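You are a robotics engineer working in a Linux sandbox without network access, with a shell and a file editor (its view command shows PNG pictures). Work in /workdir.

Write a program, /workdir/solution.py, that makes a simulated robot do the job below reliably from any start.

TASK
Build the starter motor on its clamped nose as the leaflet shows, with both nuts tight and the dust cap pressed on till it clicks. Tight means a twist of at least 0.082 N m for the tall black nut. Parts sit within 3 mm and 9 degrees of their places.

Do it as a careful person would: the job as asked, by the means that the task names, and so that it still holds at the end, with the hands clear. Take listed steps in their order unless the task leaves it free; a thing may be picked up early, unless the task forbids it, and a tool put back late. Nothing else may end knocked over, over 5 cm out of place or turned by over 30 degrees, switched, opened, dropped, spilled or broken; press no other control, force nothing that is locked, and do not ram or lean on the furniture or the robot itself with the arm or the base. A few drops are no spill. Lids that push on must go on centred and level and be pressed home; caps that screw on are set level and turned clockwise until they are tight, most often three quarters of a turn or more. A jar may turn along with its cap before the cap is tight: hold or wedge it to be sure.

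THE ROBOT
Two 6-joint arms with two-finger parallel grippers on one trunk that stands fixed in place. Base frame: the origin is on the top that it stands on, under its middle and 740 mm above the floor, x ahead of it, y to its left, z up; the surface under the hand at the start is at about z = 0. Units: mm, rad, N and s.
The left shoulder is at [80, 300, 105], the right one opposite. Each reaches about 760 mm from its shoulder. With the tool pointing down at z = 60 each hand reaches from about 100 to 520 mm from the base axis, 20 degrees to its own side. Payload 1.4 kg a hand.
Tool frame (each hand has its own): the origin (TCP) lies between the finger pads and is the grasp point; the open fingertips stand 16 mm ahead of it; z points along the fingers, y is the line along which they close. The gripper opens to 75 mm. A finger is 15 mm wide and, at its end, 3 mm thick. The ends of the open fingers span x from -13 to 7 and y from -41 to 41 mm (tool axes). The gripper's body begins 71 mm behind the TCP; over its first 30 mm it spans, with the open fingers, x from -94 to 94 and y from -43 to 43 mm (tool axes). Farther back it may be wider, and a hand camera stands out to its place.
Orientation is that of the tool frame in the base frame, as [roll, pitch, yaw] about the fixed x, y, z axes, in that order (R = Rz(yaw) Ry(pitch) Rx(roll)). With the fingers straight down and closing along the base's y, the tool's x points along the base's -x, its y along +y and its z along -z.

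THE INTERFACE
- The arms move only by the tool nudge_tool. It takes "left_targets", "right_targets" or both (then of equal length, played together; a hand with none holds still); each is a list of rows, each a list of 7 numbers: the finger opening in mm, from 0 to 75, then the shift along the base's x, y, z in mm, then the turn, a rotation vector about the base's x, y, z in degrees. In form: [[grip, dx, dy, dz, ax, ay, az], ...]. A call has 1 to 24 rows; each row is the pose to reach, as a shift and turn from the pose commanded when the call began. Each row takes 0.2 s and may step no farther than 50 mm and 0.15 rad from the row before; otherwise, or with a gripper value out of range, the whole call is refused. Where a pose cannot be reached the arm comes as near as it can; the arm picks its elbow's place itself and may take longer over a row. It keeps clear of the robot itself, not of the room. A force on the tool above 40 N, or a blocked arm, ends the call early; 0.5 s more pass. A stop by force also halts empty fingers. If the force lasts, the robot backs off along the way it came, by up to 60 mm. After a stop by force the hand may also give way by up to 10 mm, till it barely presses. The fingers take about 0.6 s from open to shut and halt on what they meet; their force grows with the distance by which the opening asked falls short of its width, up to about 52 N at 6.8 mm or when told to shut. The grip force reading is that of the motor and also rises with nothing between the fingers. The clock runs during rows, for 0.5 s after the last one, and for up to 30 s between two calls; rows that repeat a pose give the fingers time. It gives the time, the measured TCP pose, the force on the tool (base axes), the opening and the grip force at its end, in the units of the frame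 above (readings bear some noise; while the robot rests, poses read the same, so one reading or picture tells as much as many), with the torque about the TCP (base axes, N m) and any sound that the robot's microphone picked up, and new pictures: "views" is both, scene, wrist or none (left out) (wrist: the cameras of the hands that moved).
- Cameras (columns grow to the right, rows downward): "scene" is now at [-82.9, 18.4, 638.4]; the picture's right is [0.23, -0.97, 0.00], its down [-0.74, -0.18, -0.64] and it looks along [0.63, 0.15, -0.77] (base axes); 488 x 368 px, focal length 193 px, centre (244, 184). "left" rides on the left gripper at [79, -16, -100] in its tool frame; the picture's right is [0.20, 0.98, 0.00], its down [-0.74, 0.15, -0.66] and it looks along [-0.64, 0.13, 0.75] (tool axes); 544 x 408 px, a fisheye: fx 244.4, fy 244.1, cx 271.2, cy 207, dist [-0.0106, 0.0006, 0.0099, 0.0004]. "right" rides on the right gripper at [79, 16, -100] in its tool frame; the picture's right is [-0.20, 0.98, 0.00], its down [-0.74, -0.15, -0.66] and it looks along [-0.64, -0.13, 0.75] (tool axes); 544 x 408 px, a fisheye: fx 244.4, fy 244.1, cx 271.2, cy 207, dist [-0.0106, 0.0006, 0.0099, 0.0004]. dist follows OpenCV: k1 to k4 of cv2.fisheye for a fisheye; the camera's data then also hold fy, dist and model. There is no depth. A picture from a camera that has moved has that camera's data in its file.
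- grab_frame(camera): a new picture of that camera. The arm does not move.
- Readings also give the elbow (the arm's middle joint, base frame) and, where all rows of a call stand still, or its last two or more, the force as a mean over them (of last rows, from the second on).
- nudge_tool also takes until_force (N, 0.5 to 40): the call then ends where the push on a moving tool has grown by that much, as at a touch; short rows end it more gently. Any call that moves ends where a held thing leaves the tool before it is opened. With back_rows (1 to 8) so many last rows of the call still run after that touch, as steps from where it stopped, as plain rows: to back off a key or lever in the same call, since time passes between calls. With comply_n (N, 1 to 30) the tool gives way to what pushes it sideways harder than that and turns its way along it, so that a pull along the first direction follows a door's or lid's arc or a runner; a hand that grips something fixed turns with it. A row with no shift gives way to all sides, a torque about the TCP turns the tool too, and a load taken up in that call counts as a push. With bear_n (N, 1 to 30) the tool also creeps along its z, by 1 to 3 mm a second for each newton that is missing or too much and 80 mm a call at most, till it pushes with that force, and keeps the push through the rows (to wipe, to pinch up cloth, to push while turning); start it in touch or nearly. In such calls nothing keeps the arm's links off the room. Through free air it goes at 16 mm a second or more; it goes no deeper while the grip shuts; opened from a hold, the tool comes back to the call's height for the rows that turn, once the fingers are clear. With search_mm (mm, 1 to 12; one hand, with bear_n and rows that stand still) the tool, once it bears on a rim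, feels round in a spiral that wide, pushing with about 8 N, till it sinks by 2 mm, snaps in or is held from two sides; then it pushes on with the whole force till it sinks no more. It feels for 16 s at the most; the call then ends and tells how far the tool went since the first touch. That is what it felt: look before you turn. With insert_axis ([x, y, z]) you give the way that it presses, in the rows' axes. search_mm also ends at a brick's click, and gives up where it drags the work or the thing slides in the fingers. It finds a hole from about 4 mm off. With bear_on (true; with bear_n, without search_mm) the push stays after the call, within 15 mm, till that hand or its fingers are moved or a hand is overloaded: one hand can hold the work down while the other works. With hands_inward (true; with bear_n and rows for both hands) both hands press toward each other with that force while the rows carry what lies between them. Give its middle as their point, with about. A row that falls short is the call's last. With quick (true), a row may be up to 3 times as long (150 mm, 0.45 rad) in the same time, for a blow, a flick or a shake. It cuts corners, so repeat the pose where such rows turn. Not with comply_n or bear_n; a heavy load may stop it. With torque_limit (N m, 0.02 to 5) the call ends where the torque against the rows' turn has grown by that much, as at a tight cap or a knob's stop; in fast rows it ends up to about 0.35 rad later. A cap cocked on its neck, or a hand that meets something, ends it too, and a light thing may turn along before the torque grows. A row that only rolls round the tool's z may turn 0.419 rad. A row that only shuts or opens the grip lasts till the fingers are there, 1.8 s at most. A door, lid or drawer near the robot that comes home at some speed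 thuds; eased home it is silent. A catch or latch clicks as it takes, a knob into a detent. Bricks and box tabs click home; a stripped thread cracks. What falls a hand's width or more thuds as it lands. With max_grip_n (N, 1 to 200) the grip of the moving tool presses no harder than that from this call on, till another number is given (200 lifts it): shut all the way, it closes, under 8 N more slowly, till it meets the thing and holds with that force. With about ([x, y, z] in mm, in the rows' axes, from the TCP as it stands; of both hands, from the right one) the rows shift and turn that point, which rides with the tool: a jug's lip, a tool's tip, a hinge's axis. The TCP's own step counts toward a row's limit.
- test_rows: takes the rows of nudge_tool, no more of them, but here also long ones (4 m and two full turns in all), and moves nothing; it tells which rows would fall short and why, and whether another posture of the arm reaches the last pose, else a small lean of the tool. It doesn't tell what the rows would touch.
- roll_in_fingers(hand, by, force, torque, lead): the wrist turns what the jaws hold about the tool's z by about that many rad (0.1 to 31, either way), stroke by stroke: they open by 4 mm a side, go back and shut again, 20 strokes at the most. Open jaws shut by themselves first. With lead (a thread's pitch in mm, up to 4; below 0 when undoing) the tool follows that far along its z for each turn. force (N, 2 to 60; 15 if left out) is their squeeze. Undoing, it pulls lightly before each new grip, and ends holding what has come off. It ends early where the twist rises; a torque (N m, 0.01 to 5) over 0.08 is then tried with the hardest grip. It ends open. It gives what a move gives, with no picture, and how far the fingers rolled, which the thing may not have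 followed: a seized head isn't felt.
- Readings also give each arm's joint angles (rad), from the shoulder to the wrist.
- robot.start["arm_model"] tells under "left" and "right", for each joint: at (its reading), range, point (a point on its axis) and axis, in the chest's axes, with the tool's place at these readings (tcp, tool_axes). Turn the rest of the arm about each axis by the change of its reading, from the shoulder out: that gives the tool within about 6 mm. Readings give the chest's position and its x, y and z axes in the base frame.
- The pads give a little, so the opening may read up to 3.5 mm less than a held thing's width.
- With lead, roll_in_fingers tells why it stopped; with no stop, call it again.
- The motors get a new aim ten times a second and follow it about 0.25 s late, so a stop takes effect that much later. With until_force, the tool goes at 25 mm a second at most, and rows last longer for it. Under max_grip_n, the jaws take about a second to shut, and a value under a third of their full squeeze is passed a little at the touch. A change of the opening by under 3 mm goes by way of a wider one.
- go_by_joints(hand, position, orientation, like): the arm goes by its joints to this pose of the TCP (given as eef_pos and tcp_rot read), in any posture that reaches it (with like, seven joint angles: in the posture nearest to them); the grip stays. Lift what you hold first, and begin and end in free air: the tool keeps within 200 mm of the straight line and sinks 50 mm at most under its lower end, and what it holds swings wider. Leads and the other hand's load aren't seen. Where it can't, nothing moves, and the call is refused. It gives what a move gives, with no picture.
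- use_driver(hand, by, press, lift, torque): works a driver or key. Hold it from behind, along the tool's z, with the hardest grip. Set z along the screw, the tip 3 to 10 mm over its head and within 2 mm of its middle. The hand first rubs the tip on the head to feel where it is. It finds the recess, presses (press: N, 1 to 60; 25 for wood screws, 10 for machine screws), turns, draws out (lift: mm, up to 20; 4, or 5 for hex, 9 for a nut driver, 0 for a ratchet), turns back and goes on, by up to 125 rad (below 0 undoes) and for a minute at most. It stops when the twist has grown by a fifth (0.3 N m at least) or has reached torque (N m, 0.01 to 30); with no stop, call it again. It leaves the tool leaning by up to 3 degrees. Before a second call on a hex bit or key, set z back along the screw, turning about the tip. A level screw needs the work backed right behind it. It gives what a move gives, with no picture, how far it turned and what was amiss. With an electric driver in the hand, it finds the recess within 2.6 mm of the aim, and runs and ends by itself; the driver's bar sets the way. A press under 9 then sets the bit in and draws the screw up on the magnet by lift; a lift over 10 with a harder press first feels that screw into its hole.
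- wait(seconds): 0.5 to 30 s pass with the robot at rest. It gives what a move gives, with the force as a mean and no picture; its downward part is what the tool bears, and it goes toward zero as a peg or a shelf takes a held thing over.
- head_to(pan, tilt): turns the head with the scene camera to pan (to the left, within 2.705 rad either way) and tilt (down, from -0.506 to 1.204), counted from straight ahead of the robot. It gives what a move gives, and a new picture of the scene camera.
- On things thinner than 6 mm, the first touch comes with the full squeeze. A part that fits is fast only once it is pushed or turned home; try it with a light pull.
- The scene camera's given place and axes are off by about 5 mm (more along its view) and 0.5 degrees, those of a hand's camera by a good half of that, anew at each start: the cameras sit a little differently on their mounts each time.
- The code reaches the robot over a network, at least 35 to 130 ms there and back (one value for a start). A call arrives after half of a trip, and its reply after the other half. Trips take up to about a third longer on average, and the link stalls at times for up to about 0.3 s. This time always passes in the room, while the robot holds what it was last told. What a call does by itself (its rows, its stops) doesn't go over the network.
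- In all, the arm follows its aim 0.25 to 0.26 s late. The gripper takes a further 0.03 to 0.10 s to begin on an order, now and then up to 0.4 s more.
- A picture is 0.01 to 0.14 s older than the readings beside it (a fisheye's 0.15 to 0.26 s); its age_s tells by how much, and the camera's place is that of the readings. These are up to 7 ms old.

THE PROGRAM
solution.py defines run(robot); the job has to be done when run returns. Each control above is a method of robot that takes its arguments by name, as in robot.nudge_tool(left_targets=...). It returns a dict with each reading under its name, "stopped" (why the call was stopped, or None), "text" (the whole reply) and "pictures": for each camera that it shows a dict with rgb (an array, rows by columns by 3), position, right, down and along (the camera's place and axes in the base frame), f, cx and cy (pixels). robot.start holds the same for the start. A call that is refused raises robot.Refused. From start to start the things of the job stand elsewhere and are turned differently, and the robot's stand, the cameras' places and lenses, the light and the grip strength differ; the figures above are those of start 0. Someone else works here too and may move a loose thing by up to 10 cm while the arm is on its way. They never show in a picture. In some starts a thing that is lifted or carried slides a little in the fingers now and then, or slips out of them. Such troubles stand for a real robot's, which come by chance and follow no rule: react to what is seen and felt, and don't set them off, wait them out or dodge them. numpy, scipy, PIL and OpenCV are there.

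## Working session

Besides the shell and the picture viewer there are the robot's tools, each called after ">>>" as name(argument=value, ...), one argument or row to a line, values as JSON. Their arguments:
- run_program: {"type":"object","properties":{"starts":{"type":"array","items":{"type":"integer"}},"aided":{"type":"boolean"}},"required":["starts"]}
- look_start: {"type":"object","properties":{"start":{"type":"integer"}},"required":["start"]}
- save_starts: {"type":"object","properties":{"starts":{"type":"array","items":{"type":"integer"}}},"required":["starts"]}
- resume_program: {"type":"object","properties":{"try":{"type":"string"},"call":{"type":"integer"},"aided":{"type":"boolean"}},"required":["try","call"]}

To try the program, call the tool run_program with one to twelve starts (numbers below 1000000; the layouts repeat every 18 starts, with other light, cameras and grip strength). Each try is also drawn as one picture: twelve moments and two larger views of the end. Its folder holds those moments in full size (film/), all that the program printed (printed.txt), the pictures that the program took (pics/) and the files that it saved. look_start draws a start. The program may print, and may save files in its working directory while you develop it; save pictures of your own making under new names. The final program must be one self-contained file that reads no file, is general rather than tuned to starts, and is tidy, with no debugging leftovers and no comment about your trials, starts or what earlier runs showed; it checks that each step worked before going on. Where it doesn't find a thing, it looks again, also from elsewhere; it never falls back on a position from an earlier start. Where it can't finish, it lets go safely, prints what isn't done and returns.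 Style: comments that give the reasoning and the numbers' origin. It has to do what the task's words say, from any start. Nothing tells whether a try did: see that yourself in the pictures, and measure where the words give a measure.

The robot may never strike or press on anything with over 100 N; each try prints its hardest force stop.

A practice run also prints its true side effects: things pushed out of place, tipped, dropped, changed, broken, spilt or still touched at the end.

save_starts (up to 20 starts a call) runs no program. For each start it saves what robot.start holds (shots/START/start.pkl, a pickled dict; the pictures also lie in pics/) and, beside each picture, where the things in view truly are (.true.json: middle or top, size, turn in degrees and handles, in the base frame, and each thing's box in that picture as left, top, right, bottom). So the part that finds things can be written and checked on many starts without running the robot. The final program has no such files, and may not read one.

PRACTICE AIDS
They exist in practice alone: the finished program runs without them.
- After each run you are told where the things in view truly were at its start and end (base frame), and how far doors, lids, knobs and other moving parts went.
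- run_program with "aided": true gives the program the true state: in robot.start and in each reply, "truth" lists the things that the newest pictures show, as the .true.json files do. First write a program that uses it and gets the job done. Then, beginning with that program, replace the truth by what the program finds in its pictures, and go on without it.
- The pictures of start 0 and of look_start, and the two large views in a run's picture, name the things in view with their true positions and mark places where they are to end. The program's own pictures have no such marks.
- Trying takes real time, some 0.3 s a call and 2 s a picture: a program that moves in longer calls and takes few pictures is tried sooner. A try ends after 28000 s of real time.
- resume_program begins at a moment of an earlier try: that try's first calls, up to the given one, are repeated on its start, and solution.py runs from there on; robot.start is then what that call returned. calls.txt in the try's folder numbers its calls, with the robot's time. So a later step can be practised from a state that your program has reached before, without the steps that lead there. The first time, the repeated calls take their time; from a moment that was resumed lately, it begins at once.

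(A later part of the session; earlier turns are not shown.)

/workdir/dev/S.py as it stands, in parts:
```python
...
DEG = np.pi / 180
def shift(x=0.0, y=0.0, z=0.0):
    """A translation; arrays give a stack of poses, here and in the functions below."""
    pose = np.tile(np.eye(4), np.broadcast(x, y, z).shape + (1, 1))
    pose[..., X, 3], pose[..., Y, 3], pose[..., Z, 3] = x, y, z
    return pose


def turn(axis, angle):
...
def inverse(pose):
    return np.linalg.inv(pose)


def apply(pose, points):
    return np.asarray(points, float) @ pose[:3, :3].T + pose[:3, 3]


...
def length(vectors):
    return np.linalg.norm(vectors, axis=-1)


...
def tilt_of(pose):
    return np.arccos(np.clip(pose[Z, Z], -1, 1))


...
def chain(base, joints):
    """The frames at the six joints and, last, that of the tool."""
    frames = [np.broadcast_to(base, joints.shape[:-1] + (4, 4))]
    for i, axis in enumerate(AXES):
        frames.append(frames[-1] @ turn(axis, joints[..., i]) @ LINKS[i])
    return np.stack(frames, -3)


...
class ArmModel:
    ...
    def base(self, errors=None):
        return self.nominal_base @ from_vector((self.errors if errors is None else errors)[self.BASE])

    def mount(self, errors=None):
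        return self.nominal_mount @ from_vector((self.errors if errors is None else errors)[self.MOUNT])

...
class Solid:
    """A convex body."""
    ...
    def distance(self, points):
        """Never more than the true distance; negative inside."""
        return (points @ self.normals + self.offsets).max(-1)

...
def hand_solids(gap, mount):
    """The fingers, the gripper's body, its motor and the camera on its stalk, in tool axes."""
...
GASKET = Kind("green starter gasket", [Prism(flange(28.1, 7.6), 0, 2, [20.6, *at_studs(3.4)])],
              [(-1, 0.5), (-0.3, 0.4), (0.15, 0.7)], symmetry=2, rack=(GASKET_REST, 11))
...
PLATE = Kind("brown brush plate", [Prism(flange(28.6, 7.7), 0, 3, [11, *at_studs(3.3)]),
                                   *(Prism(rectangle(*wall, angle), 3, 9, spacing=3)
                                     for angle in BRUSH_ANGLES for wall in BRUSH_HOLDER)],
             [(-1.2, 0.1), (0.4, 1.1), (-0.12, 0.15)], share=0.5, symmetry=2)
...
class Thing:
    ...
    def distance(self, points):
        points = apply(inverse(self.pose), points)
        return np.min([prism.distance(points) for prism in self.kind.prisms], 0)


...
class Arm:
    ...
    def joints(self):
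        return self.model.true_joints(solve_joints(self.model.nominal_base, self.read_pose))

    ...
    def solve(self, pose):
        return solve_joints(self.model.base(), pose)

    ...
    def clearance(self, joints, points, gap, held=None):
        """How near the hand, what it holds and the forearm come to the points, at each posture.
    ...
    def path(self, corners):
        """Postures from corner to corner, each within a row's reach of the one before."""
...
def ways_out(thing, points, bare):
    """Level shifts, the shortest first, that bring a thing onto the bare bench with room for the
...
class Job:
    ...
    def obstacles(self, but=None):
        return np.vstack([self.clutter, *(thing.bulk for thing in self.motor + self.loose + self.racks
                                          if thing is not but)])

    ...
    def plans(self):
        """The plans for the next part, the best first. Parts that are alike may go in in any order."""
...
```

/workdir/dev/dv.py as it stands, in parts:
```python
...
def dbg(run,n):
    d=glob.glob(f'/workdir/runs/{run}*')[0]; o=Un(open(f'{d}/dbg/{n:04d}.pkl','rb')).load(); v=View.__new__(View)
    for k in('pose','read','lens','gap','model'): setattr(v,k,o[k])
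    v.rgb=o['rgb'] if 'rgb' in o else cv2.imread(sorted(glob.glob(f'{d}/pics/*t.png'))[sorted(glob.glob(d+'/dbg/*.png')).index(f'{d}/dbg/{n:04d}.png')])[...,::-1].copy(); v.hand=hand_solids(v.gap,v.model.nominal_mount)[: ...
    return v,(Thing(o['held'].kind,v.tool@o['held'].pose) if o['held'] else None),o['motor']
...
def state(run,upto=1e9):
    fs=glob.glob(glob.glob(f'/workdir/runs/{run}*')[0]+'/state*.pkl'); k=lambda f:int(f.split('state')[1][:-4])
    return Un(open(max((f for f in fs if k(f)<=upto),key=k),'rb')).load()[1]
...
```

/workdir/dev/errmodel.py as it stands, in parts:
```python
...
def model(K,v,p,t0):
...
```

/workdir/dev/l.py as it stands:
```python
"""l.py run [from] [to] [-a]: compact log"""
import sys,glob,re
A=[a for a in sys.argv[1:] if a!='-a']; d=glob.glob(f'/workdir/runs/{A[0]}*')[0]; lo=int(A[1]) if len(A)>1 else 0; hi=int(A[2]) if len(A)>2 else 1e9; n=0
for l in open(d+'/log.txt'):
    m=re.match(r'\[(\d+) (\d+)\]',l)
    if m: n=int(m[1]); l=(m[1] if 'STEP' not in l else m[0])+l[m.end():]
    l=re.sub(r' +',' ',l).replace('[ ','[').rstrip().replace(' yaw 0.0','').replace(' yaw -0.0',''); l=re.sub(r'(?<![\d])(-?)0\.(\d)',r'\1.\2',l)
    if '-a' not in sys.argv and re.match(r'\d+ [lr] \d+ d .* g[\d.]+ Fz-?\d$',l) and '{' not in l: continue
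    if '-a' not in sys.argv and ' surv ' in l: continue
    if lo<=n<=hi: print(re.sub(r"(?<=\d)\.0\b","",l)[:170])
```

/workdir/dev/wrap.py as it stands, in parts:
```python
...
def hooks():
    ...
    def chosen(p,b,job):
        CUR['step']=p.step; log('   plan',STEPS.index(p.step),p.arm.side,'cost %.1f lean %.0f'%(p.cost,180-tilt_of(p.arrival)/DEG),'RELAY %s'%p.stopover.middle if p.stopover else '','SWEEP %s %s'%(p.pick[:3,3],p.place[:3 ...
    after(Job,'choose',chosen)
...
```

>>> run_program(
  starts=[181,184,186,187,190,192,196,197],
)

```text
start 181: the program ran to its end; ended at 718 s after 593 calls; force stops 0; side effects: sm armature on the floor; picture: runs/047_start181/film.png
truly, at the start (base frame, mm): large black bearing middle [125.0, -66.0, 5.0], turned -37.0 degrees; green starter gasket middle [171.0, 252.0, 12.0], turned -88.0 degrees; starter armature middle [347.0, 213.0, 54.0], turned 93.0 degrees; black magnet can middle [416.0, 293.0, 25.0], turned -90.0 degrees; brown brush plate middle [159.0, 124.0, 5.0], turned 100.0 degrees; carbon brush middle [364.0, 123.0, 8.0], turned 154.0 degrees; carbon brush middle [366.0, -242.0, 8.0], turned -29.0 degrees; red thrust washer middle [274.0, -111.0, 15.0], turned -104.0 degrees; alloy end cover middle [372.0, -124.0, 14.0], turned -67.0 degrees; small blue bearing middle [366.0, -284.0, 5.0], turned 37.0 degrees; steel stud washer middle [263.0, -153.0, 15.0], turned -104.0 degrees; steel stud washer middle [253.0, -196.0, 15.0], turned -104.0 degrees; tall black nut middle [337.0, 33.0, 6.0], turned 157.0 degrees; tall black nut middle [528.0, -243.0, 6.0], turned 148.0 degrees; orange dust cap middle [94.0, -141.0, 7.0], turned 137.0 degrees; five-pole core middle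 [335.0, -426.0, 6.0], turned -76.0 degrees
truly, at the end (base frame, mm): large black bearing middle [248.0, 30.0, 53.0], turned -28.0 degrees; green starter gasket middle [248.0, 30.0, 51.0], turned -90.0 degrees; black magnet can middle [416.0, 293.0, 25.0], turned -90.0 degrees; brown brush plate middle [159.0, 124.0, 5.0], turned 100.0 degrees; carbon brush middle [364.0, 123.0, 8.0], turned 154.0 degrees; carbon brush middle [13.0, -154.0, 8.0], turned -126.0 degrees; carbon brush middle [136.0, -21.0, 8.0], turned -38.0 degrees; carbon brush middle [366.0, -242.0, 8.0], turned -29.0 degrees; red thrust washer middle [274.0, -111.0, 15.0], turned -104.0 degrees; alloy end cover middle [372.0, -124.0, 14.0], turned -67.0 degrees; small blue bearing middle [366.0, -284.0, 5.0], turned 37.0 degrees; steel stud washer middle [263.0, -153.0, 15.0], turned -104.0 degrees; steel stud washer middle [253.0, -196.0, 15.0], turned -104.0 degrees; tall black nut middle [337.0, 33.0, 6.0], turned 157.0 degrees; tall black nut middle [528.0, -243.0, 6.0], turned 148.0 degrees; orange dust cap middle [94.0, -141.0, 7.0], turned 137.0 degrees
167 left arm finds no way
183 fingers missed the green starter gasket
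591  tall black nut, tall black nut, orange dust cap, tightening the nuts.

start 184: the program ran to its end; ended at 719 s after 603 calls; force stops 0; side effects: none; picture: runs/047_start184/film.png
truly, at the start (base frame, mm): large black bearing middle [254.0, -119.0, 5.0], turned -170.0 degrees; green starter gasket middle [336.0, 291.0, 12.0], turned -94.0 degrees; starter armature middle [314.0, -55.0, 54.0], turned -120.0 degrees; black magnet can middle [489.0, 309.0, 25.0], turned -81.0 degrees; brown brush plate middle [158.0, 117.0, 5.0], turned 145.0 degrees; carbon brush middle [434.0, -33.0, 8.0], turned -160.0 degrees; carbon brush middle [369.0, -83.0, 8.0], turned -79.0 degrees; red thrust washer middle [314.0, -141.0, 15.0], turned -84.0 degrees; alloy end cover middle [446.0, -108.0, 14.0], turned -40.0 degrees; small blue bearing middle [105.0, -67.0, 5.0], turned 179.0 degrees; steel stud washer middle [318.0, -185.0, 15.0], turned -84.0 degrees; steel stud washer middle [323.0, -229.0, 15.0], turned -84.0 degrees; tall black nut middle [308.0, 116.0, 6.0], turned 90.0 degrees; orange dust cap middle [433.0, -238.0, 7.0], turned -92.0 degrees; gasket rest middle [336.0, 291.0, 6.0], turned -94.0 degrees; armature holder middle [378.0, 185.0, 16.0], turned -90.0 degrees
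truly, at the end (base frame, mm): green starter gasket middle [348.0, 30.0, 51.0], turned -90.0 degrees; starter armature middle [348.0, 30.0, 86.0], turned 163.0 degrees; black magnet can middle [348.0, 29.0, 77.0], turned -155.0 degrees; brown brush plate middle [349.0, 30.0, 107.0], turned 90.0 degrees; carbon brush middle [434.0, -33.0, 8.0], turned -160.0 degrees; carbon brush middle [369.0, -83.0, 8.0], turned -79.0 degrees; carbon brush middle [174.0, -3.0, 8.0], turned -82.0 degrees; carbon brush middle [232.0, -199.0, 8.0], turned 55.0 degrees; red thrust washer middle [314.0, -141.0, 15.0], turned -84.0 degrees; alloy end cover middle [446.0, -108.0, 14.0], turned -40.0 degrees; small blue bearing middle [105.0, -67.0, 5.0], turned 179.0 degrees; steel stud washer middle [318.0, -185.0, 15.0], turned -84.0 degrees; steel stud washer middle [323.0, -229.0, 15.0], turned -84.0 degrees; tall black nut middle [308.0, 116.0, 6.0], turned 90.0 degrees; tall black nut middle [229.0, 31.0, 6.0], turned 142.0 degrees; orange dust cap middle [433.0, -238.0, 7.0], turned -92.0 degrees
251 ying again: stopped in row 4 (left hand): the held thing left the tool

start 186: the program ran to its end; ended at 685 s after 624 calls; force stops 0; side effects: none; picture: runs/047_start186/film.png
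truly, at the start (base frame, mm): large black bearing middle [433.0, -30.0, 5.0], turned 128.0 degrees; green starter gasket middle [310.0, 299.0, 12.0], turned -89.0 degrees; starter armature middle [265.0, 22.0, 54.0], turned 137.0 degrees; black magnet can middle [508.0, 319.0, 25.0], turned -65.0 degrees; brown brush plate middle [107.0, 148.0, 5.0], turned 35.0 degrees; carbon brush middle [415.0, -239.0, 8.0], turned 141.0 degrees; carbon brush middle [492.0, 74.0, 8.0], turned 64.0 degrees; carbon brush middle [360.0, 110.0, 8.0], turned 8.0 degrees; carbon brush middle [319.0, -270.0, 8.0], turned 104.0 degrees; red thrust washer middle [281.0, -102.0, 15.0], turned -117.0 degrees; alloy end cover middle [433.0, -144.0, 14.0], turned -150.0 degrees; small blue bearing middle [498.0, -315.0, 5.0], turned -30.0 degrees; steel stud washer middle [260.0, -141.0, 15.0], turned -117.0 degrees; steel stud washer middle [240.0, -180.0, 15.0], turned -117.0 degrees; tall black nut middle [431.0, 97.0, 6.0], turned 149.0 degrees; tall black nut middle [326.0, 120.0, 6.0], turned 128.0 degrees
truly, at the end (base frame, mm): green starter gasket middle [348.0, 30.0, 51.0], turned 90.0 degrees; starter armature middle [348.0, 30.0, 86.0], turned 149.0 degrees; black magnet can middle [348.0, 31.0, 77.0], turned 105.0 degrees; brown brush plate middle [348.0, 31.0, 107.0], turned -90.0 degrees; carbon brush middle [415.0, -239.0, 8.0], turned 141.0 degrees; carbon brush middle [492.0, 74.0, 8.0], turned 64.0 degrees; carbon brush middle [360.0, 110.0, 8.0], turned 8.0 degrees; carbon brush middle [319.0, -270.0, 8.0], turned 104.0 degrees; red thrust washer middle [281.0, -102.0, 15.0], turned -117.0 degrees; alloy end cover middle [433.0, -144.0, 14.0], turned -150.0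 degrees; small blue bearing middle [498.0, -315.0, 5.0], turned -30.0 degrees; steel stud washer middle [260.0, -141.0, 15.0], turned -117.0 degrees; steel stud washer middle [240.0, -180.0, 15.0], turned -117.0 degrees; tall black nut middle [431.0, 97.0, 6.0], turned 149.0 degrees; tall black nut middle [326.0, 120.0, 6.0], turned 128.0 degrees; orange dust cap middle [346.0, -230.0, 7.0], turned 89.0 degrees
334 row 24 (left hand): the arm was blocked (forearm on something outside)
552 fingers missed the brown brush plate

start 187: the program ran to its end; ended at 577 s after 473 calls; force stops 0; side effects: none; picture: runs/047_start187/film.png
truly, at the start (base frame, mm): large black bearing middle [240.0, 158.0, 5.0], turned -173.0 degrees; green starter gasket middle [248.0, 273.0, 12.0], turned -89.0 degrees; starter armature middle [480.0, 83.0, 54.0], turned 150.0 degrees; black magnet can middle [444.0, 292.0, 25.0], turned -163.0 degrees; brown brush plate middle [478.0, 191.0, 5.0], turned -79.0 degrees; carbon brush middle [420.0, -195.0, 8.0], turned 133.0 degrees; carbon brush middle [596.0, -242.0, 8.0], turned 106.0 degrees; carbon brush middle [410.0, 13.0, 8.0], turned 166.0 degrees; carbon brush middle [264.0, 102.0, 8.0], turned 81.0 degrees; red thrust washer middle [258.0, -144.0, 15.0], turned -85.0 degrees; alloy end cover middle [424.0, -121.0, 14.0], turned -88.0 degrees; steel stud washer middle [262.0, -188.0, 15.0], turned -85.0 degrees; steel stud washer middle [266.0, -231.0, 15.0], turned -85.0 degrees; tall black nut middle [478.0, -78.0, 6.0], turned -31.0 degrees; tall black nut middle [447.0, 4.0, 6.0], turned 148.0 degrees; orange dust cap middle [495.0, -26.0, 7.0], turned 169.0 degrees
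truly, at the end (base frame, mm): green starter gasket middle [348.0, 31.0, 51.0], turned -90.0 degrees; starter armature middle [348.0, 30.0, 86.0], turned 93.0 degrees; black magnet can middle [349.0, 30.0, 77.0], turned 124.0 degrees; brown brush plate middle [347.0, 30.0, 107.0], turned -90.0 degrees; carbon brush middle [420.0, -195.0, 8.0], turned 133.0 degrees; carbon brush middle [410.0, 13.0, 8.0], turned 166.0 degrees; carbon brush middle [264.0, 102.0, 8.0], turned 81.0 degrees; red thrust washer middle [258.0, -144.0, 15.0], turned -85.0 degrees; alloy end cover middle [424.0, -121.0, 14.0], turned -88.0 degrees; steel stud washer middle [262.0, -188.0, 15.0], turned -85.0 degrees; steel stud washer middle [266.0, -231.0, 15.0], turned -85.0 degrees; tall black nut middle [478.0, -78.0, 6.0], turned -31.0 degrees; tall black nut middle [447.0, 4.0, 6.0], turned 148.0 degrees; orange dust cap middle [495.0, -26.0, 7.0], turned 169.0 degrees; armature holder middle [378.0, 185.0, 16.0], turned -90.0 degrees; pegged washer holder middle [262.0, -188.0, 9.0], turned -85.0 degrees

start 190: the program ran to its end; ended at 2633 s after 2478 calls; force stops 0; side effects: sm can on the floor; picture: runs/047_start190/film.png
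truly, at the start (base frame, mm): large black bearing middle [492.0, 152.0, 5.0], turned -83.0 degrees; green starter gasket middle [191.0, 176.0, 12.0], turned -122.0 degrees; starter armature middle [306.0, 81.0, 60.0], turned 157.0 degrees; black magnet can middle [397.0, 298.0, 25.0], turned 99.0 degrees; brown brush plate middle [250.0, -98.0, 5.0], turned 0.0 degrees; carbon brush middle [318.0, -324.0, 8.0], turned 61.0 degrees; carbon brush middle [504.0, -259.0, 8.0], turned -44.0 degrees; red thrust washer middle [426.0, -78.0, 15.0], turned -98.0 degrees; alloy end cover middle [207.0, -205.0, 14.0], turned 17.0 degrees; small blue bearing middle [496.0, -153.0, 5.0], turned -172.0 degrees; steel stud washer middle [419.0, -122.0, 15.0], turned -98.0 degrees; steel stud washer middle [413.0, -165.0, 15.0], turned -98.0 degrees; tall black nut middle [290.0, -215.0, 6.0], turned 7.0 degrees; orange dust cap middle [464.0, 25.0, 7.0], turned -58.0 degrees; armature holder middle [378.0, 185.0, 16.0], turned -90.0 degrees; copper lighting coil middle [323.0, -395.0, 15.0], turned 177.0 degrees
truly, at the end (base frame, mm): large black bearing middle [348.0, 30.0, 53.0], turned -165.0 degrees; green starter gasket middle [348.0, 30.0, 51.0], turned -90.0 degrees; starter armature middle [348.0, 30.0, 86.0], turned 96.0 degrees; brown brush plate middle [250.0, -98.0, 5.0], turned 0.0 degrees; carbon brush middle [239.0, 46.0, 8.0], turned 45.0 degrees; carbon brush middle [238.0, 95.0, 8.0], turned -180.0 degrees; carbon brush middle [318.0, -324.0, 8.0], turned 61.0 degrees; carbon brush middle [504.0, -259.0, 8.0], turned -44.0 degrees; red thrust washer middle [426.0, -78.0, 15.0], turned -98.0 degrees; alloy end cover middle [207.0, -205.0, 14.0], turned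 17.0 degrees; small blue bearing middle [496.0, -153.0, 5.0], turned -172.0 degrees; steel stud washer middle [419.0, -122.0, 15.0], turned -98.0 degrees; steel stud washer middle [413.0, -165.0, 15.0], turned -98.0 degrees; tall black nut middle [290.0, -215.0, 6.0], turned 7.0 degrees; tall black nut middle [254.0, 2.0, 6.0], turned 48.0 degrees; orange dust cap middle [464.0, 25.0, 7.0], turned -58.0 degrees
93 large black bearing isn't where it was
515 black magnet can isn't where it was
762 Trying again: no hand can bring the black magnet can to its place
1020 Trying again: no hand can bring the black magnet can to its place
1292 Trying again: no hand can bring the black magnet can to its place
1549 Trying again: no hand can bring the black magnet can to its place
1815 Trying again: no hand can bring the black magnet can to its place
2222 Trying again: no hand can bring the black magnet can to its place
2478 Trying again: no hand can bring the black magnet can to its place

start 192: the program ran to its end; ended at 615 s after 554 calls; force stops 0; side effects: none; picture: runs/047_start192/film.png
truly, at the start (base frame, mm): large black bearing middle [190.0, 186.0, 5.0], turned 159.0 degrees; green starter gasket middle [279.0, 355.0, 12.0], turned -98.0 degrees; starter armature middle [261.0, 215.0, 54.0], turned 158.0 degrees; black magnet can middle [435.0, 392.0, 25.0], turned 75.0 degrees; brown brush plate middle [167.0, 280.0, 5.0], turned 102.0 degrees; carbon brush middle [398.0, -153.0, 8.0], turned 174.0 degrees; carbon brush middle [497.0, 13.0, 8.0], turned -23.0 degrees; carbon brush middle [436.0, -26.0, 8.0], turned -136.0 degrees; carbon brush middle [460.0, -110.0, 8.0], turned 143.0 degrees; red thrust washer middle [376.0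, 17.0, 15.0], turned -118.0 degrees; alloy end cover middle [470.0, 136.0, 14.0], turned -34.0 degrees; small blue bearing middle [309.0, -214.0, 5.0], turned 54.0 degrees; steel stud washer middle [355.0, -22.0, 15.0], turned -118.0 degrees; steel stud washer middle [335.0, -61.0, 15.0], turned -118.0 degrees; tall black nut middle [249.0, 145.0, 6.0], turned 133.0 degrees; tall black nut middle [481.0, -48.0, 6.0], turned -32.0 degrees
truly, at the end (base frame, mm): green starter gasket middle [348.0, 129.0, 51.0], turned -90.0 degrees; starter armature middle [349.0, 130.0, 86.0], turned 112.0 degrees; black magnet can middle [349.0, 129.0, 77.0], turned 1.0 degrees; brown brush plate middle [348.0, 129.0, 107.0], turned 90.0 degrees; carbon brush middle [398.0, -153.0, 8.0], turned 174.0 degrees; carbon brush middle [497.0, 13.0, 8.0], turned -23.0 degrees; carbon brush middle [436.0, -26.0, 8.0], turned -136.0 degrees; carbon brush middle [460.0, -110.0, 8.0], turned 143.0 degrees; alloy end cover middle [470.0, 136.0, 14.0], turned -34.0 degrees; small blue bearing middle [309.0, -214.0, 5.0], turned 54.0 degrees; steel stud washer middle [355.0, -22.0, 15.0], turned -118.0 degrees; steel stud washer middle [335.0, -61.0, 15.0], turned -118.0 degrees; tall black nut middle [249.0, 145.0, 6.0], turned 133.0 degrees; tall black nut middle [481.0, -48.0, 6.0], turned -32.0 degrees; orange dust cap middle [175.0, -89.0, 7.0], turned -12.0 degrees; armature holder middle [378.0, 285.0, 16.0], turned -90.0 degrees
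446 fingers missed the brown brush plate

start 196: the program ran to its end; ended at 350 s after 301 calls; force stops 0; side effects: none; picture: runs/047_start196/film.png
truly, at the start (base frame, mm): large black bearing middle [330.0, -96.0, 5.0], turned -161.0 degrees; green starter gasket middle [262.0, 256.0, 12.0], turned -98.0 degrees; starter armature middle [484.0, 198.0, 54.0], turned 131.0 degrees; black magnet can middle [268.0, 136.0, 25.0], turned -82.0 degrees; brown brush plate middle [372.0, 303.0, 5.0], turned -25.0 degrees; carbon brush middle [483.0, -17.0, 8.0], turned 9.0 degrees; carbon brush middle [359.0, -187.0, 8.0], turned -175.0 degrees; alloy end cover middle [496.0, -257.0, 14.0], turned -144.0 degrees; small blue bearing middle [432.0, -47.0, 5.0], turned 110.0 degrees; tall black nut middle [377.0, 120.0, 6.0], turned -15.0 degrees; orange dust cap middle [318.0, -151.0, 7.0], turned -77.0 degrees; armature holder middle [378.0, 185.0, 16.0], turned -90.0 degrees; copper lighting coil middle [323.0, -395.0, 15.0], turned 177.0 degrees; five-pole core middle [435.0, -426.0, 6.0], turned -76.0 degrees; copper lighting coil middle [263.0, -360.0, 15.0], turned 174.0 degrees; gasket rest middle [262.0, 256.0, 6.0], turned -98.0 degrees
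truly, at the end (base frame, mm): large black bearing middle [348.0, 30.0, 53.0], turned 168.0 degrees; green starter gasket middle [288.0, 240.0, 7.0], turned -88.0 degrees; starter armature middle [484.0, 198.0, 54.0], turned 131.0 degrees; black magnet can middle [268.0, 136.0, 25.0], turned -82.0 degrees; brown brush plate middle [372.0, 303.0, 5.0], turned -25.0 degrees; carbon brush middle [483.0, -17.0, 8.0], turned 9.0 degrees; carbon brush middle [359.0, -187.0, 8.0], turned -175.0 degrees; alloy end cover middle [496.0, -257.0, 14.0], turned -144.0 degrees; small blue bearing middle [432.0, -47.0, 5.0], turned 110.0 degrees; tall black nut middle [222.0, 48.0, 6.0], turned 154.0 degrees; orange dust cap middle [318.0, -151.0, 7.0], turned -77.0 degrees; gasket rest middle [254.0, 252.0, 6.0], turned -108.0 degrees; armature holder middle [378.0, 185.0, 16.0], turned -90.0 degrees; copper lighting coil middle [263.0, -360.0, 15.0], turned 174.0 degrees; green charging coil middle [263.0, -430.0, 15.0], turned -177.0 degrees; copper lighting coil middle [323.0, -395.0, 15.0], turned 177.0 degrees
206 fingers missed the green starter gasket
220 fingers missed the green starter gasket
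233 fingers missed the green starter gasket
246 fingers missed the green starter gasket
259 fingers missed the green starter gasket
273 fingers missed the green starter gasket
288 fingers missed the green starter gasket
301 fingers missed the green starter gasket

start 197: the program ran to its end; ended at 1015 s after 790 calls; force stops 0; side effects: none; picture: runs/047_start197/film.png
truly, at the start (base frame, mm): large black bearing middle [140.0, -30.0, 5.0], turned 125.0 degrees; green starter gasket middle [286.0, 299.0, 12.0], turned -84.0 degrees; starter armature middle [336.0, -28.0, 60.0], turned -48.0 degrees; black magnet can middle [130.0, 207.0, 25.0], turned 25.0 degrees; brown brush plate middle [427.0, 153.0, 5.0], turned 87.0 degrees; carbon brush middle [384.0, -29.0, 8.0], turned 69.0 degrees; carbon brush middle [451.0, -68.0, 8.0], turned -105.0 degrees; carbon brush middle [305.0, 120.0, 8.0], turned -154.0 degrees; carbon brush middle [432.0, 46.0, 8.0], turned -129.0 degrees; red thrust washer middle [353.0, -163.0, 15.0], turned -77.0 degrees; alloy end cover middle [196.0, 98.0, 14.0], turned -167.0 degrees; small blue bearing middle [195.0, -240.0, 5.0], turned 53.0 degrees; steel stud washer middle [362.0, -205.0, 15.0], turned -77.0 degrees; steel stud washer middle [372.0, -248.0, 15.0], turned -77.0 degrees; tall black nut middle [251.0, -102.0, 6.0], turned 57.0 degrees; orange dust cap middle [279.0, -242.0, 7.0], turned -68.0 degrees
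truly, at the end (base frame, mm): green starter gasket middle [298.0, 31.0, 51.0], turned -90.0 degrees; starter armature middle [298.0, 30.0, 86.0], turned 43.0 degrees; black magnet can middle [298.0, 30.0, 77.0], turned 73.0 degrees; brown brush plate middle [411.0, 171.0, 5.0], turned 109.0 degrees; carbon brush middle [384.0, -29.0, 8.0], turned 69.0 degrees; carbon brush middle [451.0, -68.0, 8.0], turned -105.0 degrees; carbon brush middle [305.0, 120.0, 8.0], turned -154.0 degrees; carbon brush middle [432.0, 46.0, 8.0], turned -129.0 degrees; red thrust washer middle [353.0, -163.0, 15.0], turned -77.0 degrees; alloy end cover middle [196.0, 98.0, 14.0], turned -167.0 degrees; small blue bearing middle [195.0, -240.0, 5.0], turned 53.0 degrees; steel stud washer middle [362.0, -205.0, 15.0], turned -77.0 degrees; steel stud washer middle [372.0, -248.0, 15.0], turned -77.0 degrees; orange dust cap middle [279.0, -242.0, 7.0], turned -68.0 degrees; armature holder middle [328.0, 185.0, 16.0], turned -90.0 degrees; gasket rest middle [286.0, 299.0, 6.0], turned -84.0 degrees
94 ing again: stopped in row 5 (right hand): the held thing left the tool
271 ying again: stopped in row 9 (left hand): the held thing left the tool
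587 brown brush plate isn't where it was
616 brown brush plate isn't where it was
645 brown brush plate isn't where it was
674 brown brush plate isn't where it was
703 brown brush plate isn't where it was
732 brown brush plate isn't where it was
761 brown brush plate isn't where it was
790 brown brush plate isn't where it was
```

```bash
cd /workdir/dev; grep -h DROP ../runs/047_start{181,190,197}/log.txt | tr -s ' ' | tr '\n' ' '; echo; python l.py 047_start196 185 262 | grep -E "find|like|DROP|plan|prop" | cut -c1-100; python l.py 047_start196 196 206 -a | cut -c1-80; python l.py 047_start186 295 340 -a | tail -12 | cut -c1-130;  python l.py 047_start181 150 183 | cut -c1-100 | uniq -f1 | tail -12; rm -f ../tmp/a.png; python - <<'EOF'
import cv2,glob,numpy as np,os
ims=[]
for r,lo,n in (('047_start196',190,4),('047_start197',580,1),('047_start186',540,1),('047_start192',435,1),('047_start181',168,1)):
    fs=[f for f in sorted(glob.glob(f'/workdir/runs/{r}/dbg/*.png')) if int(os.path.basename(f)[:4])>lo][:n]
    ims+=[cv2.resize(cv2.imread(f),(250,250)) for f in fs]
cv2.imwrite('/workdir/tmp/a.png',np.vstack([np.hstack(ims[i:i+4]) for i in range(0,8,4)]))
EOF
```

```text
[98 130] DROP [124.2 -46.4 63.0] [255 265] DROP [200.2 189.4 206.0] [333 361] DROP [308.8 217.6 226.2] [139 190] DROP [453.7 177.0 67.7] [204 272] DROP [251.2 140.1 171.6] [288 374] DROP [283.0 103.5 223.2] [395 513] DROP [410.0 238.1 203.5] [134 173] DROP [170.6 -20.9 187.4] [199 248] DROP [328.9 227.9 182.4] [337 423] DROP [333.9 -30.8 87.1] [438 538] DROP [134.7 204.0 159.1] [556 671] DROP [382.0 157.4 183.4] 
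193 find green starter gasket 7 [290 246 1]
193 prop [290.6 245.8 9] 19
195 plan 1 left cost 1.7 lean 18
199 like [290.3 245.4 9] [-.3 -.3 .0] 0 L56 s56 p98
208 plan 1 left cost 1.8 lean 18
212 like [285.3 236.8 9] [-5 -8.7 .0] 2 L40 s40 p98
222 plan 1 left cost 2 lean 25
226 like [287.2 238.7 9] [1.9 1.9 .0] 2 L31 s31 p95
235 plan 1 left cost 2.1 lean 25
239 like [287.6 238.9 9] [.5 .1 .0] 2 L32 s32 p86
248 plan 1 left cost 2.1 lean 18
252 like [287.4 237.3 9] [-.2 -1.5 .0] -2 L31 s31 p84
261 plan 1 left cost 2.2 lean 18
196 l 2 d [.0 .0 .0] 0 g68.2 Fz1
198 l 9 d [-87.1 -28.5 -197.4] 46 g68.2 Fz1
199 like [290.3 245.4 9] [-.3 -.3 .0] 0 L56 s56 p98
200 l 4 d [-2.6 .3 -18.6] 0 g68.2 Fz3
201 l 3 d [-.0 -.0 -10.6] 0 g68.2 Fz2
202 l 3 d [.0 -.2 -3.4] 0 g67.8 Fz8
203 l 3 d [-.0 -.0 -3] 0 g67.8 Fz14
204 l 2 d [.0 .0 .0] 0 g46.4 Fz3 stopped in row 2 (left hand): the held thing le
205 l 2 d [.0 .0 .0] 0 g68.2 Fz6
206 l 6 d [-7.1 -2.2 38.9] 2 g68.5 Fz-2
206 PRINT Trying again: the fingers missed the green starter gasket
[206 257] STEP 1 green starter gasket cpu 59
326 l 18 d [232.8 -89.7 -125.1] 106 g66 Fz-0
327 like [534.9 311.2 27] [.4 1.1 .0] 1 L56 s56 p43
328 l 4 d [1.6 -.5 -21.4] 1 g66 Fz-1
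329 l 3 d [-.5 .1 -10.1] 0 g66 Fz2
330 l 2 d [.0 .0 .0] 0 g52 Fz-0
331 l 5 d [-.3 .4 30.2] 0 g52 Fz-6
332 load [-.4 -.1 -1.2] [-.0 .6 .0] s59
334 l 26 d [-336 -283 25.8] 95 g52 Fz-1 stopped in row 24 (left hand): the arm was blocked (forearm on something outside); the com
334 PRINT Trying again: stopped in row 24 (left hand): the arm was blocked (forearm on something outside)
337 l 37 d [62.2 -32.7 -28.1] 166 g52 Fz-0
339 l 4 d [2.6 1.5 -22.7] 1 g52 Fz-1
340 l 4 d [1.9 -.3 -6.7] 0 g52 Fz1
152 plan 1 left cost 1.2 lean 25
167 PRINT Trying again: the left arm finds no way
[167 198] STEP 1 green starter gasket cpu 54
168 BARRED left [171.9 252.4 24]
169 BARRED left [172.8 250.9 24.1]
170 BARRED left [171.9 251 24.1]
171 BARRED left [171.9 253.3 23.7]
175 plan 1 right cost 1.5 lean 40
180 like [173.2 249.4 12] [1.3 1.7 .0] -0 L52 s52 p98
181 FELL 237, -.368] right_elbow: [107.8, -108.9, 300.9] right hand out of reach, approached as far 
183 PRINT Trying again: the fingers missed the green starter gasket
[183 221] STEP 1 green starter gasket cpu 57
```

View /workdir/tmp/a.png

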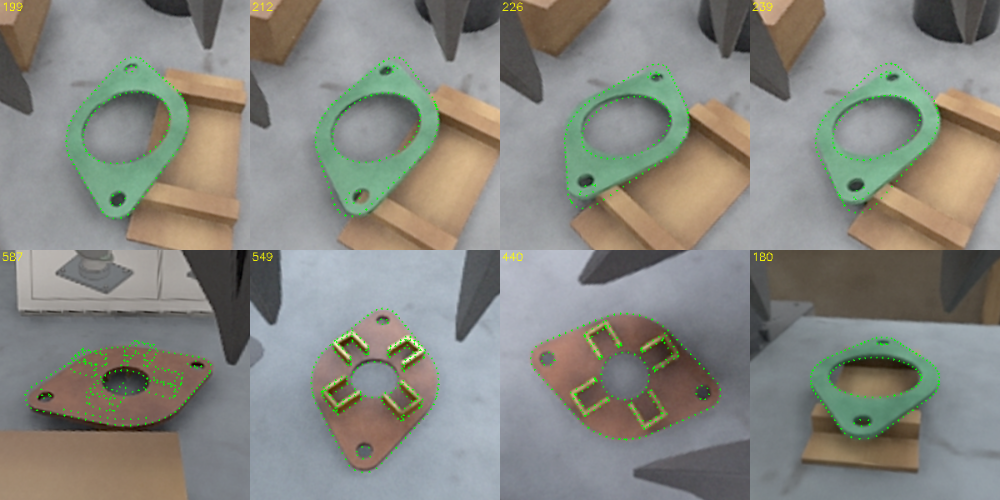

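```bash
cd /workdir/dev; export OMP_NUM_THREADS=1; python l.py 047_start186 300 326 | grep -E "plan|BARRED" | tail -3 | cut -c1-100; python l.py 047_start186 549 552 -a | cut -c1-150;  python l.py 047_start192 440 446 -a | cut -c1-100; grep -E "^ *33[34][ :]" ../runs/047_start186/calls.txt | cut -c1-100; python - <<'EOF'
from dv import *
run='047_start196'; J=state(run,206); t=[t for t in J.loose if t.kind is GASKET][0]; pts=J.obstacles(t)
W=list(ways_out(t,pts,J.bare)); print(len(W),t.bottom)
shadow = Solid([(*corner[:2], z) for corner in t.corners for z in (-50, 400)])
for d in (30,50,70,90): print(np.array([shadow.distance(pts-w).min() for w in d*turn(Z,np.arange(16)*np.pi/8)[:,:3,0]]).round().astype(int))
run='047_start186'; J=state(run,334); a=J.arms[0]; F=chain(a.model.base(),a.joints); print(a.joints,F[:,:3,3].round().tolist(),tilt_of(a.pose)/DEG,a.reply['left_elbow']); print(a.clearance(a.joints[None],J.obstacles(),a.gap)); print(J.motor[0].middle,[r.middle for r in J.racks[:1]])
EOF
```

```text
323 plan 3 left cost 2.2 lean 50 RELAY [153 33 25] skew
549 like [108.8 150.1 4.5] [-.9 -.2 .0] -0 L49 s49 p66
550 FELL 5, 1.689, 1.639] left_elbow: [18.8, 382, 344.1] left hand out of reach, approached as far as the arm can: row 1 (row 1: the arm would meet th
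551 l 2 d [.0 .0 .0] 0 g69.4 Fz1
552 l 3 d [.0 .1 8] 0 g69.4 Fz-1
552 PRINT Trying again: the fingers missed the brown brush plate
[552 605] STEP 4 brown brush plate cpu 96
440 like [164.4 281.8 4.5] [-.1 .1 .0] 0 L56 s56 p84
441 l 4 d [.6 .8 -19.8] 1 g69.4 Fz4 the left forearm leant on something, up to 9 N:
442 l 3 d [.4 .1 -10.8] 0 g69.4 Fz19 the left forearm leant on something, up to 38 N: hardest press 
443 l 3 d [.0 .0 -1] 0 g69.4 Fz23 the left forearm leant on something, up to 40 N: hardest press of 
444 l 3 d [.0 .0 -1] 0 g69.4 Fz8 stopped in row 3 (left hand): the arm was blocked (forearm on somet
445 l 2 d [.0 .0 .0] 0 g69.4 Fz2 the left forearm leant on something, up to 15 N: hardest press of b
446 l 5 d [.2 .1 26.6] 0 g69.4 Fz-2 hardest press of base, trunk or arm so far:43 N
446 PRINT Trying again: the fingers missed the brown brush plate
[446 499] STEP 4 brown brush plate cpu 106
333 443.5 s test_rows
334 449.2 s nudge_tool
0 -0.9697167984940549
[ 14  10   2  -9 -20 -26 -25 -27 -26 -26 -26 -22 -11   0   9  10]
[ -3 -10  -9  -4 -22 -26 -26 -25 -25 -25 -26 -25  -7   9  -7  -9]
[-13 -25 -26 -13 -11 -19 -21 -10  -9 -18 -19 -15  -8   1 -22 -20]
[-13 -26 -26 -15   0 -10  -4  10  11  -1  -7 -23 -19  -7 -26 -25]
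[ 0.0 -0.2  1.6  1.0  0.0  0.0] [[60.0, 299.0, 105.0], [80.0, 299.0, 105.0], [35.0, 300.0, 365.0], [272.0, 305.0, 451.0], [316.0, 306.0, 392.0], [316.0, 306.0, 392.0], [381.0, 306.0, 233.0]] 143.20448357443752 [38.0, 299.0, 366.0]
[117.3]
[342.9  25.2  72.0] [array([377.6, 178.9,  16.0])]
```

```bash
cd /workdir/runs; grep -c "leant on\|hardest press of base\|was blocked" 0[2-4]*/log.txt | grep -v ":0"; for f in $(grep -l "leant on\|hardest press of base\|was blocked" 0[2-4]*/log.txt); do echo $f; grep "leant on\|was blocked" $f | head -3 | tr -s ' ' | cut -c1-260; done
```

```text
027_start19/log.txt:2
031_start19/log.txt:2
047_start186/log.txt:2
047_start192/log.txt:53
027_start19/log.txt
[89 162] l 18 d [ -39.1 -99.2 -233.9] 111 g68.0 Fz-2 stopped in row 16 (left hand): the arm was blocked (arm near the robot's body); the commanded pose is now the measured one stops so far:1 stopped in row 16 (left hand):the arm was blocked (arm near the robot
[89 162] PRINT Trying again: the left arm was stopped: stopped in row 16 (left hand): the arm was blocked (arm near the robot's body); the commanded pose is now the measured one
031_start19/log.txt
[304 418] l 18 d [ -37.0 -97.5 -233.7] 111 g68.0 Fz-1 stopped in row 16 (left hand): the arm was blocked (arm near the robot's body); the commanded pose is now the measured one stops so far:1 stopped in row 16 (left hand):the arm was blocked (arm near the robo
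[304 418] PRINT Trying again: the left arm was stopped: stopped in row 16 (left hand): the arm was blocked (arm near the robot's body); the commanded pose is now the measured one
047_start186/log.txt
[334 449] l 26 d [-336.0 -283.0 25.8] 95 g52.0 Fz-1 stopped in row 24 (left hand): the arm was blocked (forearm on something outside); the commanded pose is now the measured one the left forearm leant on something, up to 25 N: stopped in row 24 (left hand):the
[334 449] PRINT Trying again: stopped in row 24 (left hand): the arm was blocked (forearm on something outside)
047_start192/log.txt
[441 493] l 4 d [ 0.6 0.8 -19.8] 1 g69.4 Fz4 the left forearm leant on something, up to 9 N:
[442 494] l 3 d [ 0.4 0.1 -10.8] 0 g69.4 Fz19 the left forearm leant on something, up to 38 N: hardest press of base, trunk or arm so far:38 N
[443 495] l 3 d [ 0.0 0.0 -1.0] 0 g69.4 Fz23 the left forearm leant on something, up to 40 N: hardest press of base, trunk or arm so far:40 N
```

```bash
cd /workdir/dev; export OMP_NUM_THREADS=1; cat > t17.py <<'EOF'
from dv import *
def rep(a,j,J):
    F=chain(a.model.base(),j); print(' q',(j/DEG).round(),F[2:,:3,3].round().astype(int).tolist(),'lean %.0f'%(180-tilt_of(F[6])/DEG),'cam',apply(F[6],a.model.mount()[:3,3]).round())
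    S_=hand_solids(69,a.model.nominal_mount); P=J.obstacles()
    for s in S_:
        d=s.distance(apply(inverse(F[6]),P)); print('  ','%.0f'%d.min(),P[d.argmin()].round(),'zmin %.0f'%apply(F[6],s.corners)[:,2].min(),end=';')
    print()
v,_,_=dbg('047_start192',440); J=state('047_start192',446); a=J.arms[0]
J.loose=[t for t in J.loose if t.kind is not PLATE]
rep(a,a.solve(shift(z=-18)@v.tool),J)
J=state('047_start186',300); J.permitted=lambda p:True
P=[p for p in J.plans() if p.stopover and length(p.stopover.middle-(153,33,25))<2]
for p in P[:1]: rep(p.arm,p.arm.solve(p.arrival),J); print(p.thing.middle,p.thing.lying)
EOF
python t17.py; python l.py 047_start186 280 323 | grep -E "STEP|find|like" | cut -c1-90; python l.py 047_start186 -a | grep "surv black"; ls ../runs/047_start186/film
```

```text
 q [-33.0  10.0 132.0  69.0  -9.0  15.0] [[111, 265, 363], [279, 158, 208], [247, 179, 145], [247, 179, 145], [166, 276, 28]] lean 32 cam [147.0 274.0 154.0]
   47 [250.0 314.0   3.0] zmin 11;   27 [ 94.0 279.0  12.0] zmin 11;   37 [243.0 152.0  11.0] zmin 34;   53 [342.0 168.0 144.0] zmin 62;   31 [ 91.0 275.0 140.0] zmin 114;
285 like [510.2 306.8 25] [-1.1 -1.3 .0] 0 L54 s54 p93
[295 398] STEP 3 black magnet can cpu 70
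317 find black magnet can 7 [534 310 27]L
84 surv black magnet can 28 [511 308 25]
00_0s.png
01_23s.png
02_55s.png
03_79s.png
04_134s.png
05_172s.png
06_225s.png
07_280s.png
08_353s.png
09_438s.png
10_570s.png
11_685s.pngTraceback (most recent call last):
  File "/workdir/dev/t17.py", line 12, in <module>
    P=[p for p in J.plans() if p.stopover and length(p.stopover.middle-(153,33,25))<2]
                  ~~~~~~~^^
  File "/workdir/dev/S.py", line 1993, in plans
    self.note(self.search(kind, len(steps), self.last_seen.get(kind, self.motor[0].middle)))
              ~~~~~~~~~~~^^^^^^^^^^^^^^^^^^^^^^^^^^^^^^^^^^^^^^^^^^^^^^^^^^^^^^^^^^^^^^^^^^
  File "/workdir/dev/S.py", line 1933, in search
    self.go(arm, joints)
    ~~~~~~~^^^^^^^^^^^^^
  File "/workdir/dev/S.py", line 1891, in go
    arm.travel(joints, self.obstacles())
    ~~~~~~~~~~^^^^^^^^^^^^^^^^^^^^^^^^^^
  File "/workdir/dev/S.py", line 1231, in travel
    path = next(filter(self.allows, self.routes(goal, points)), None)
  File "/workdir/dev/S.py", line 1227, in allows
    return "fall short" not in self.robot.test_rows(**self.targets(aims, max(grip, self.grip)))["text"]
                               ^^^^^^^^^^^^^^^^^^^^
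AttributeError: 'NoneType' object has no attribute 'test_rows'
```

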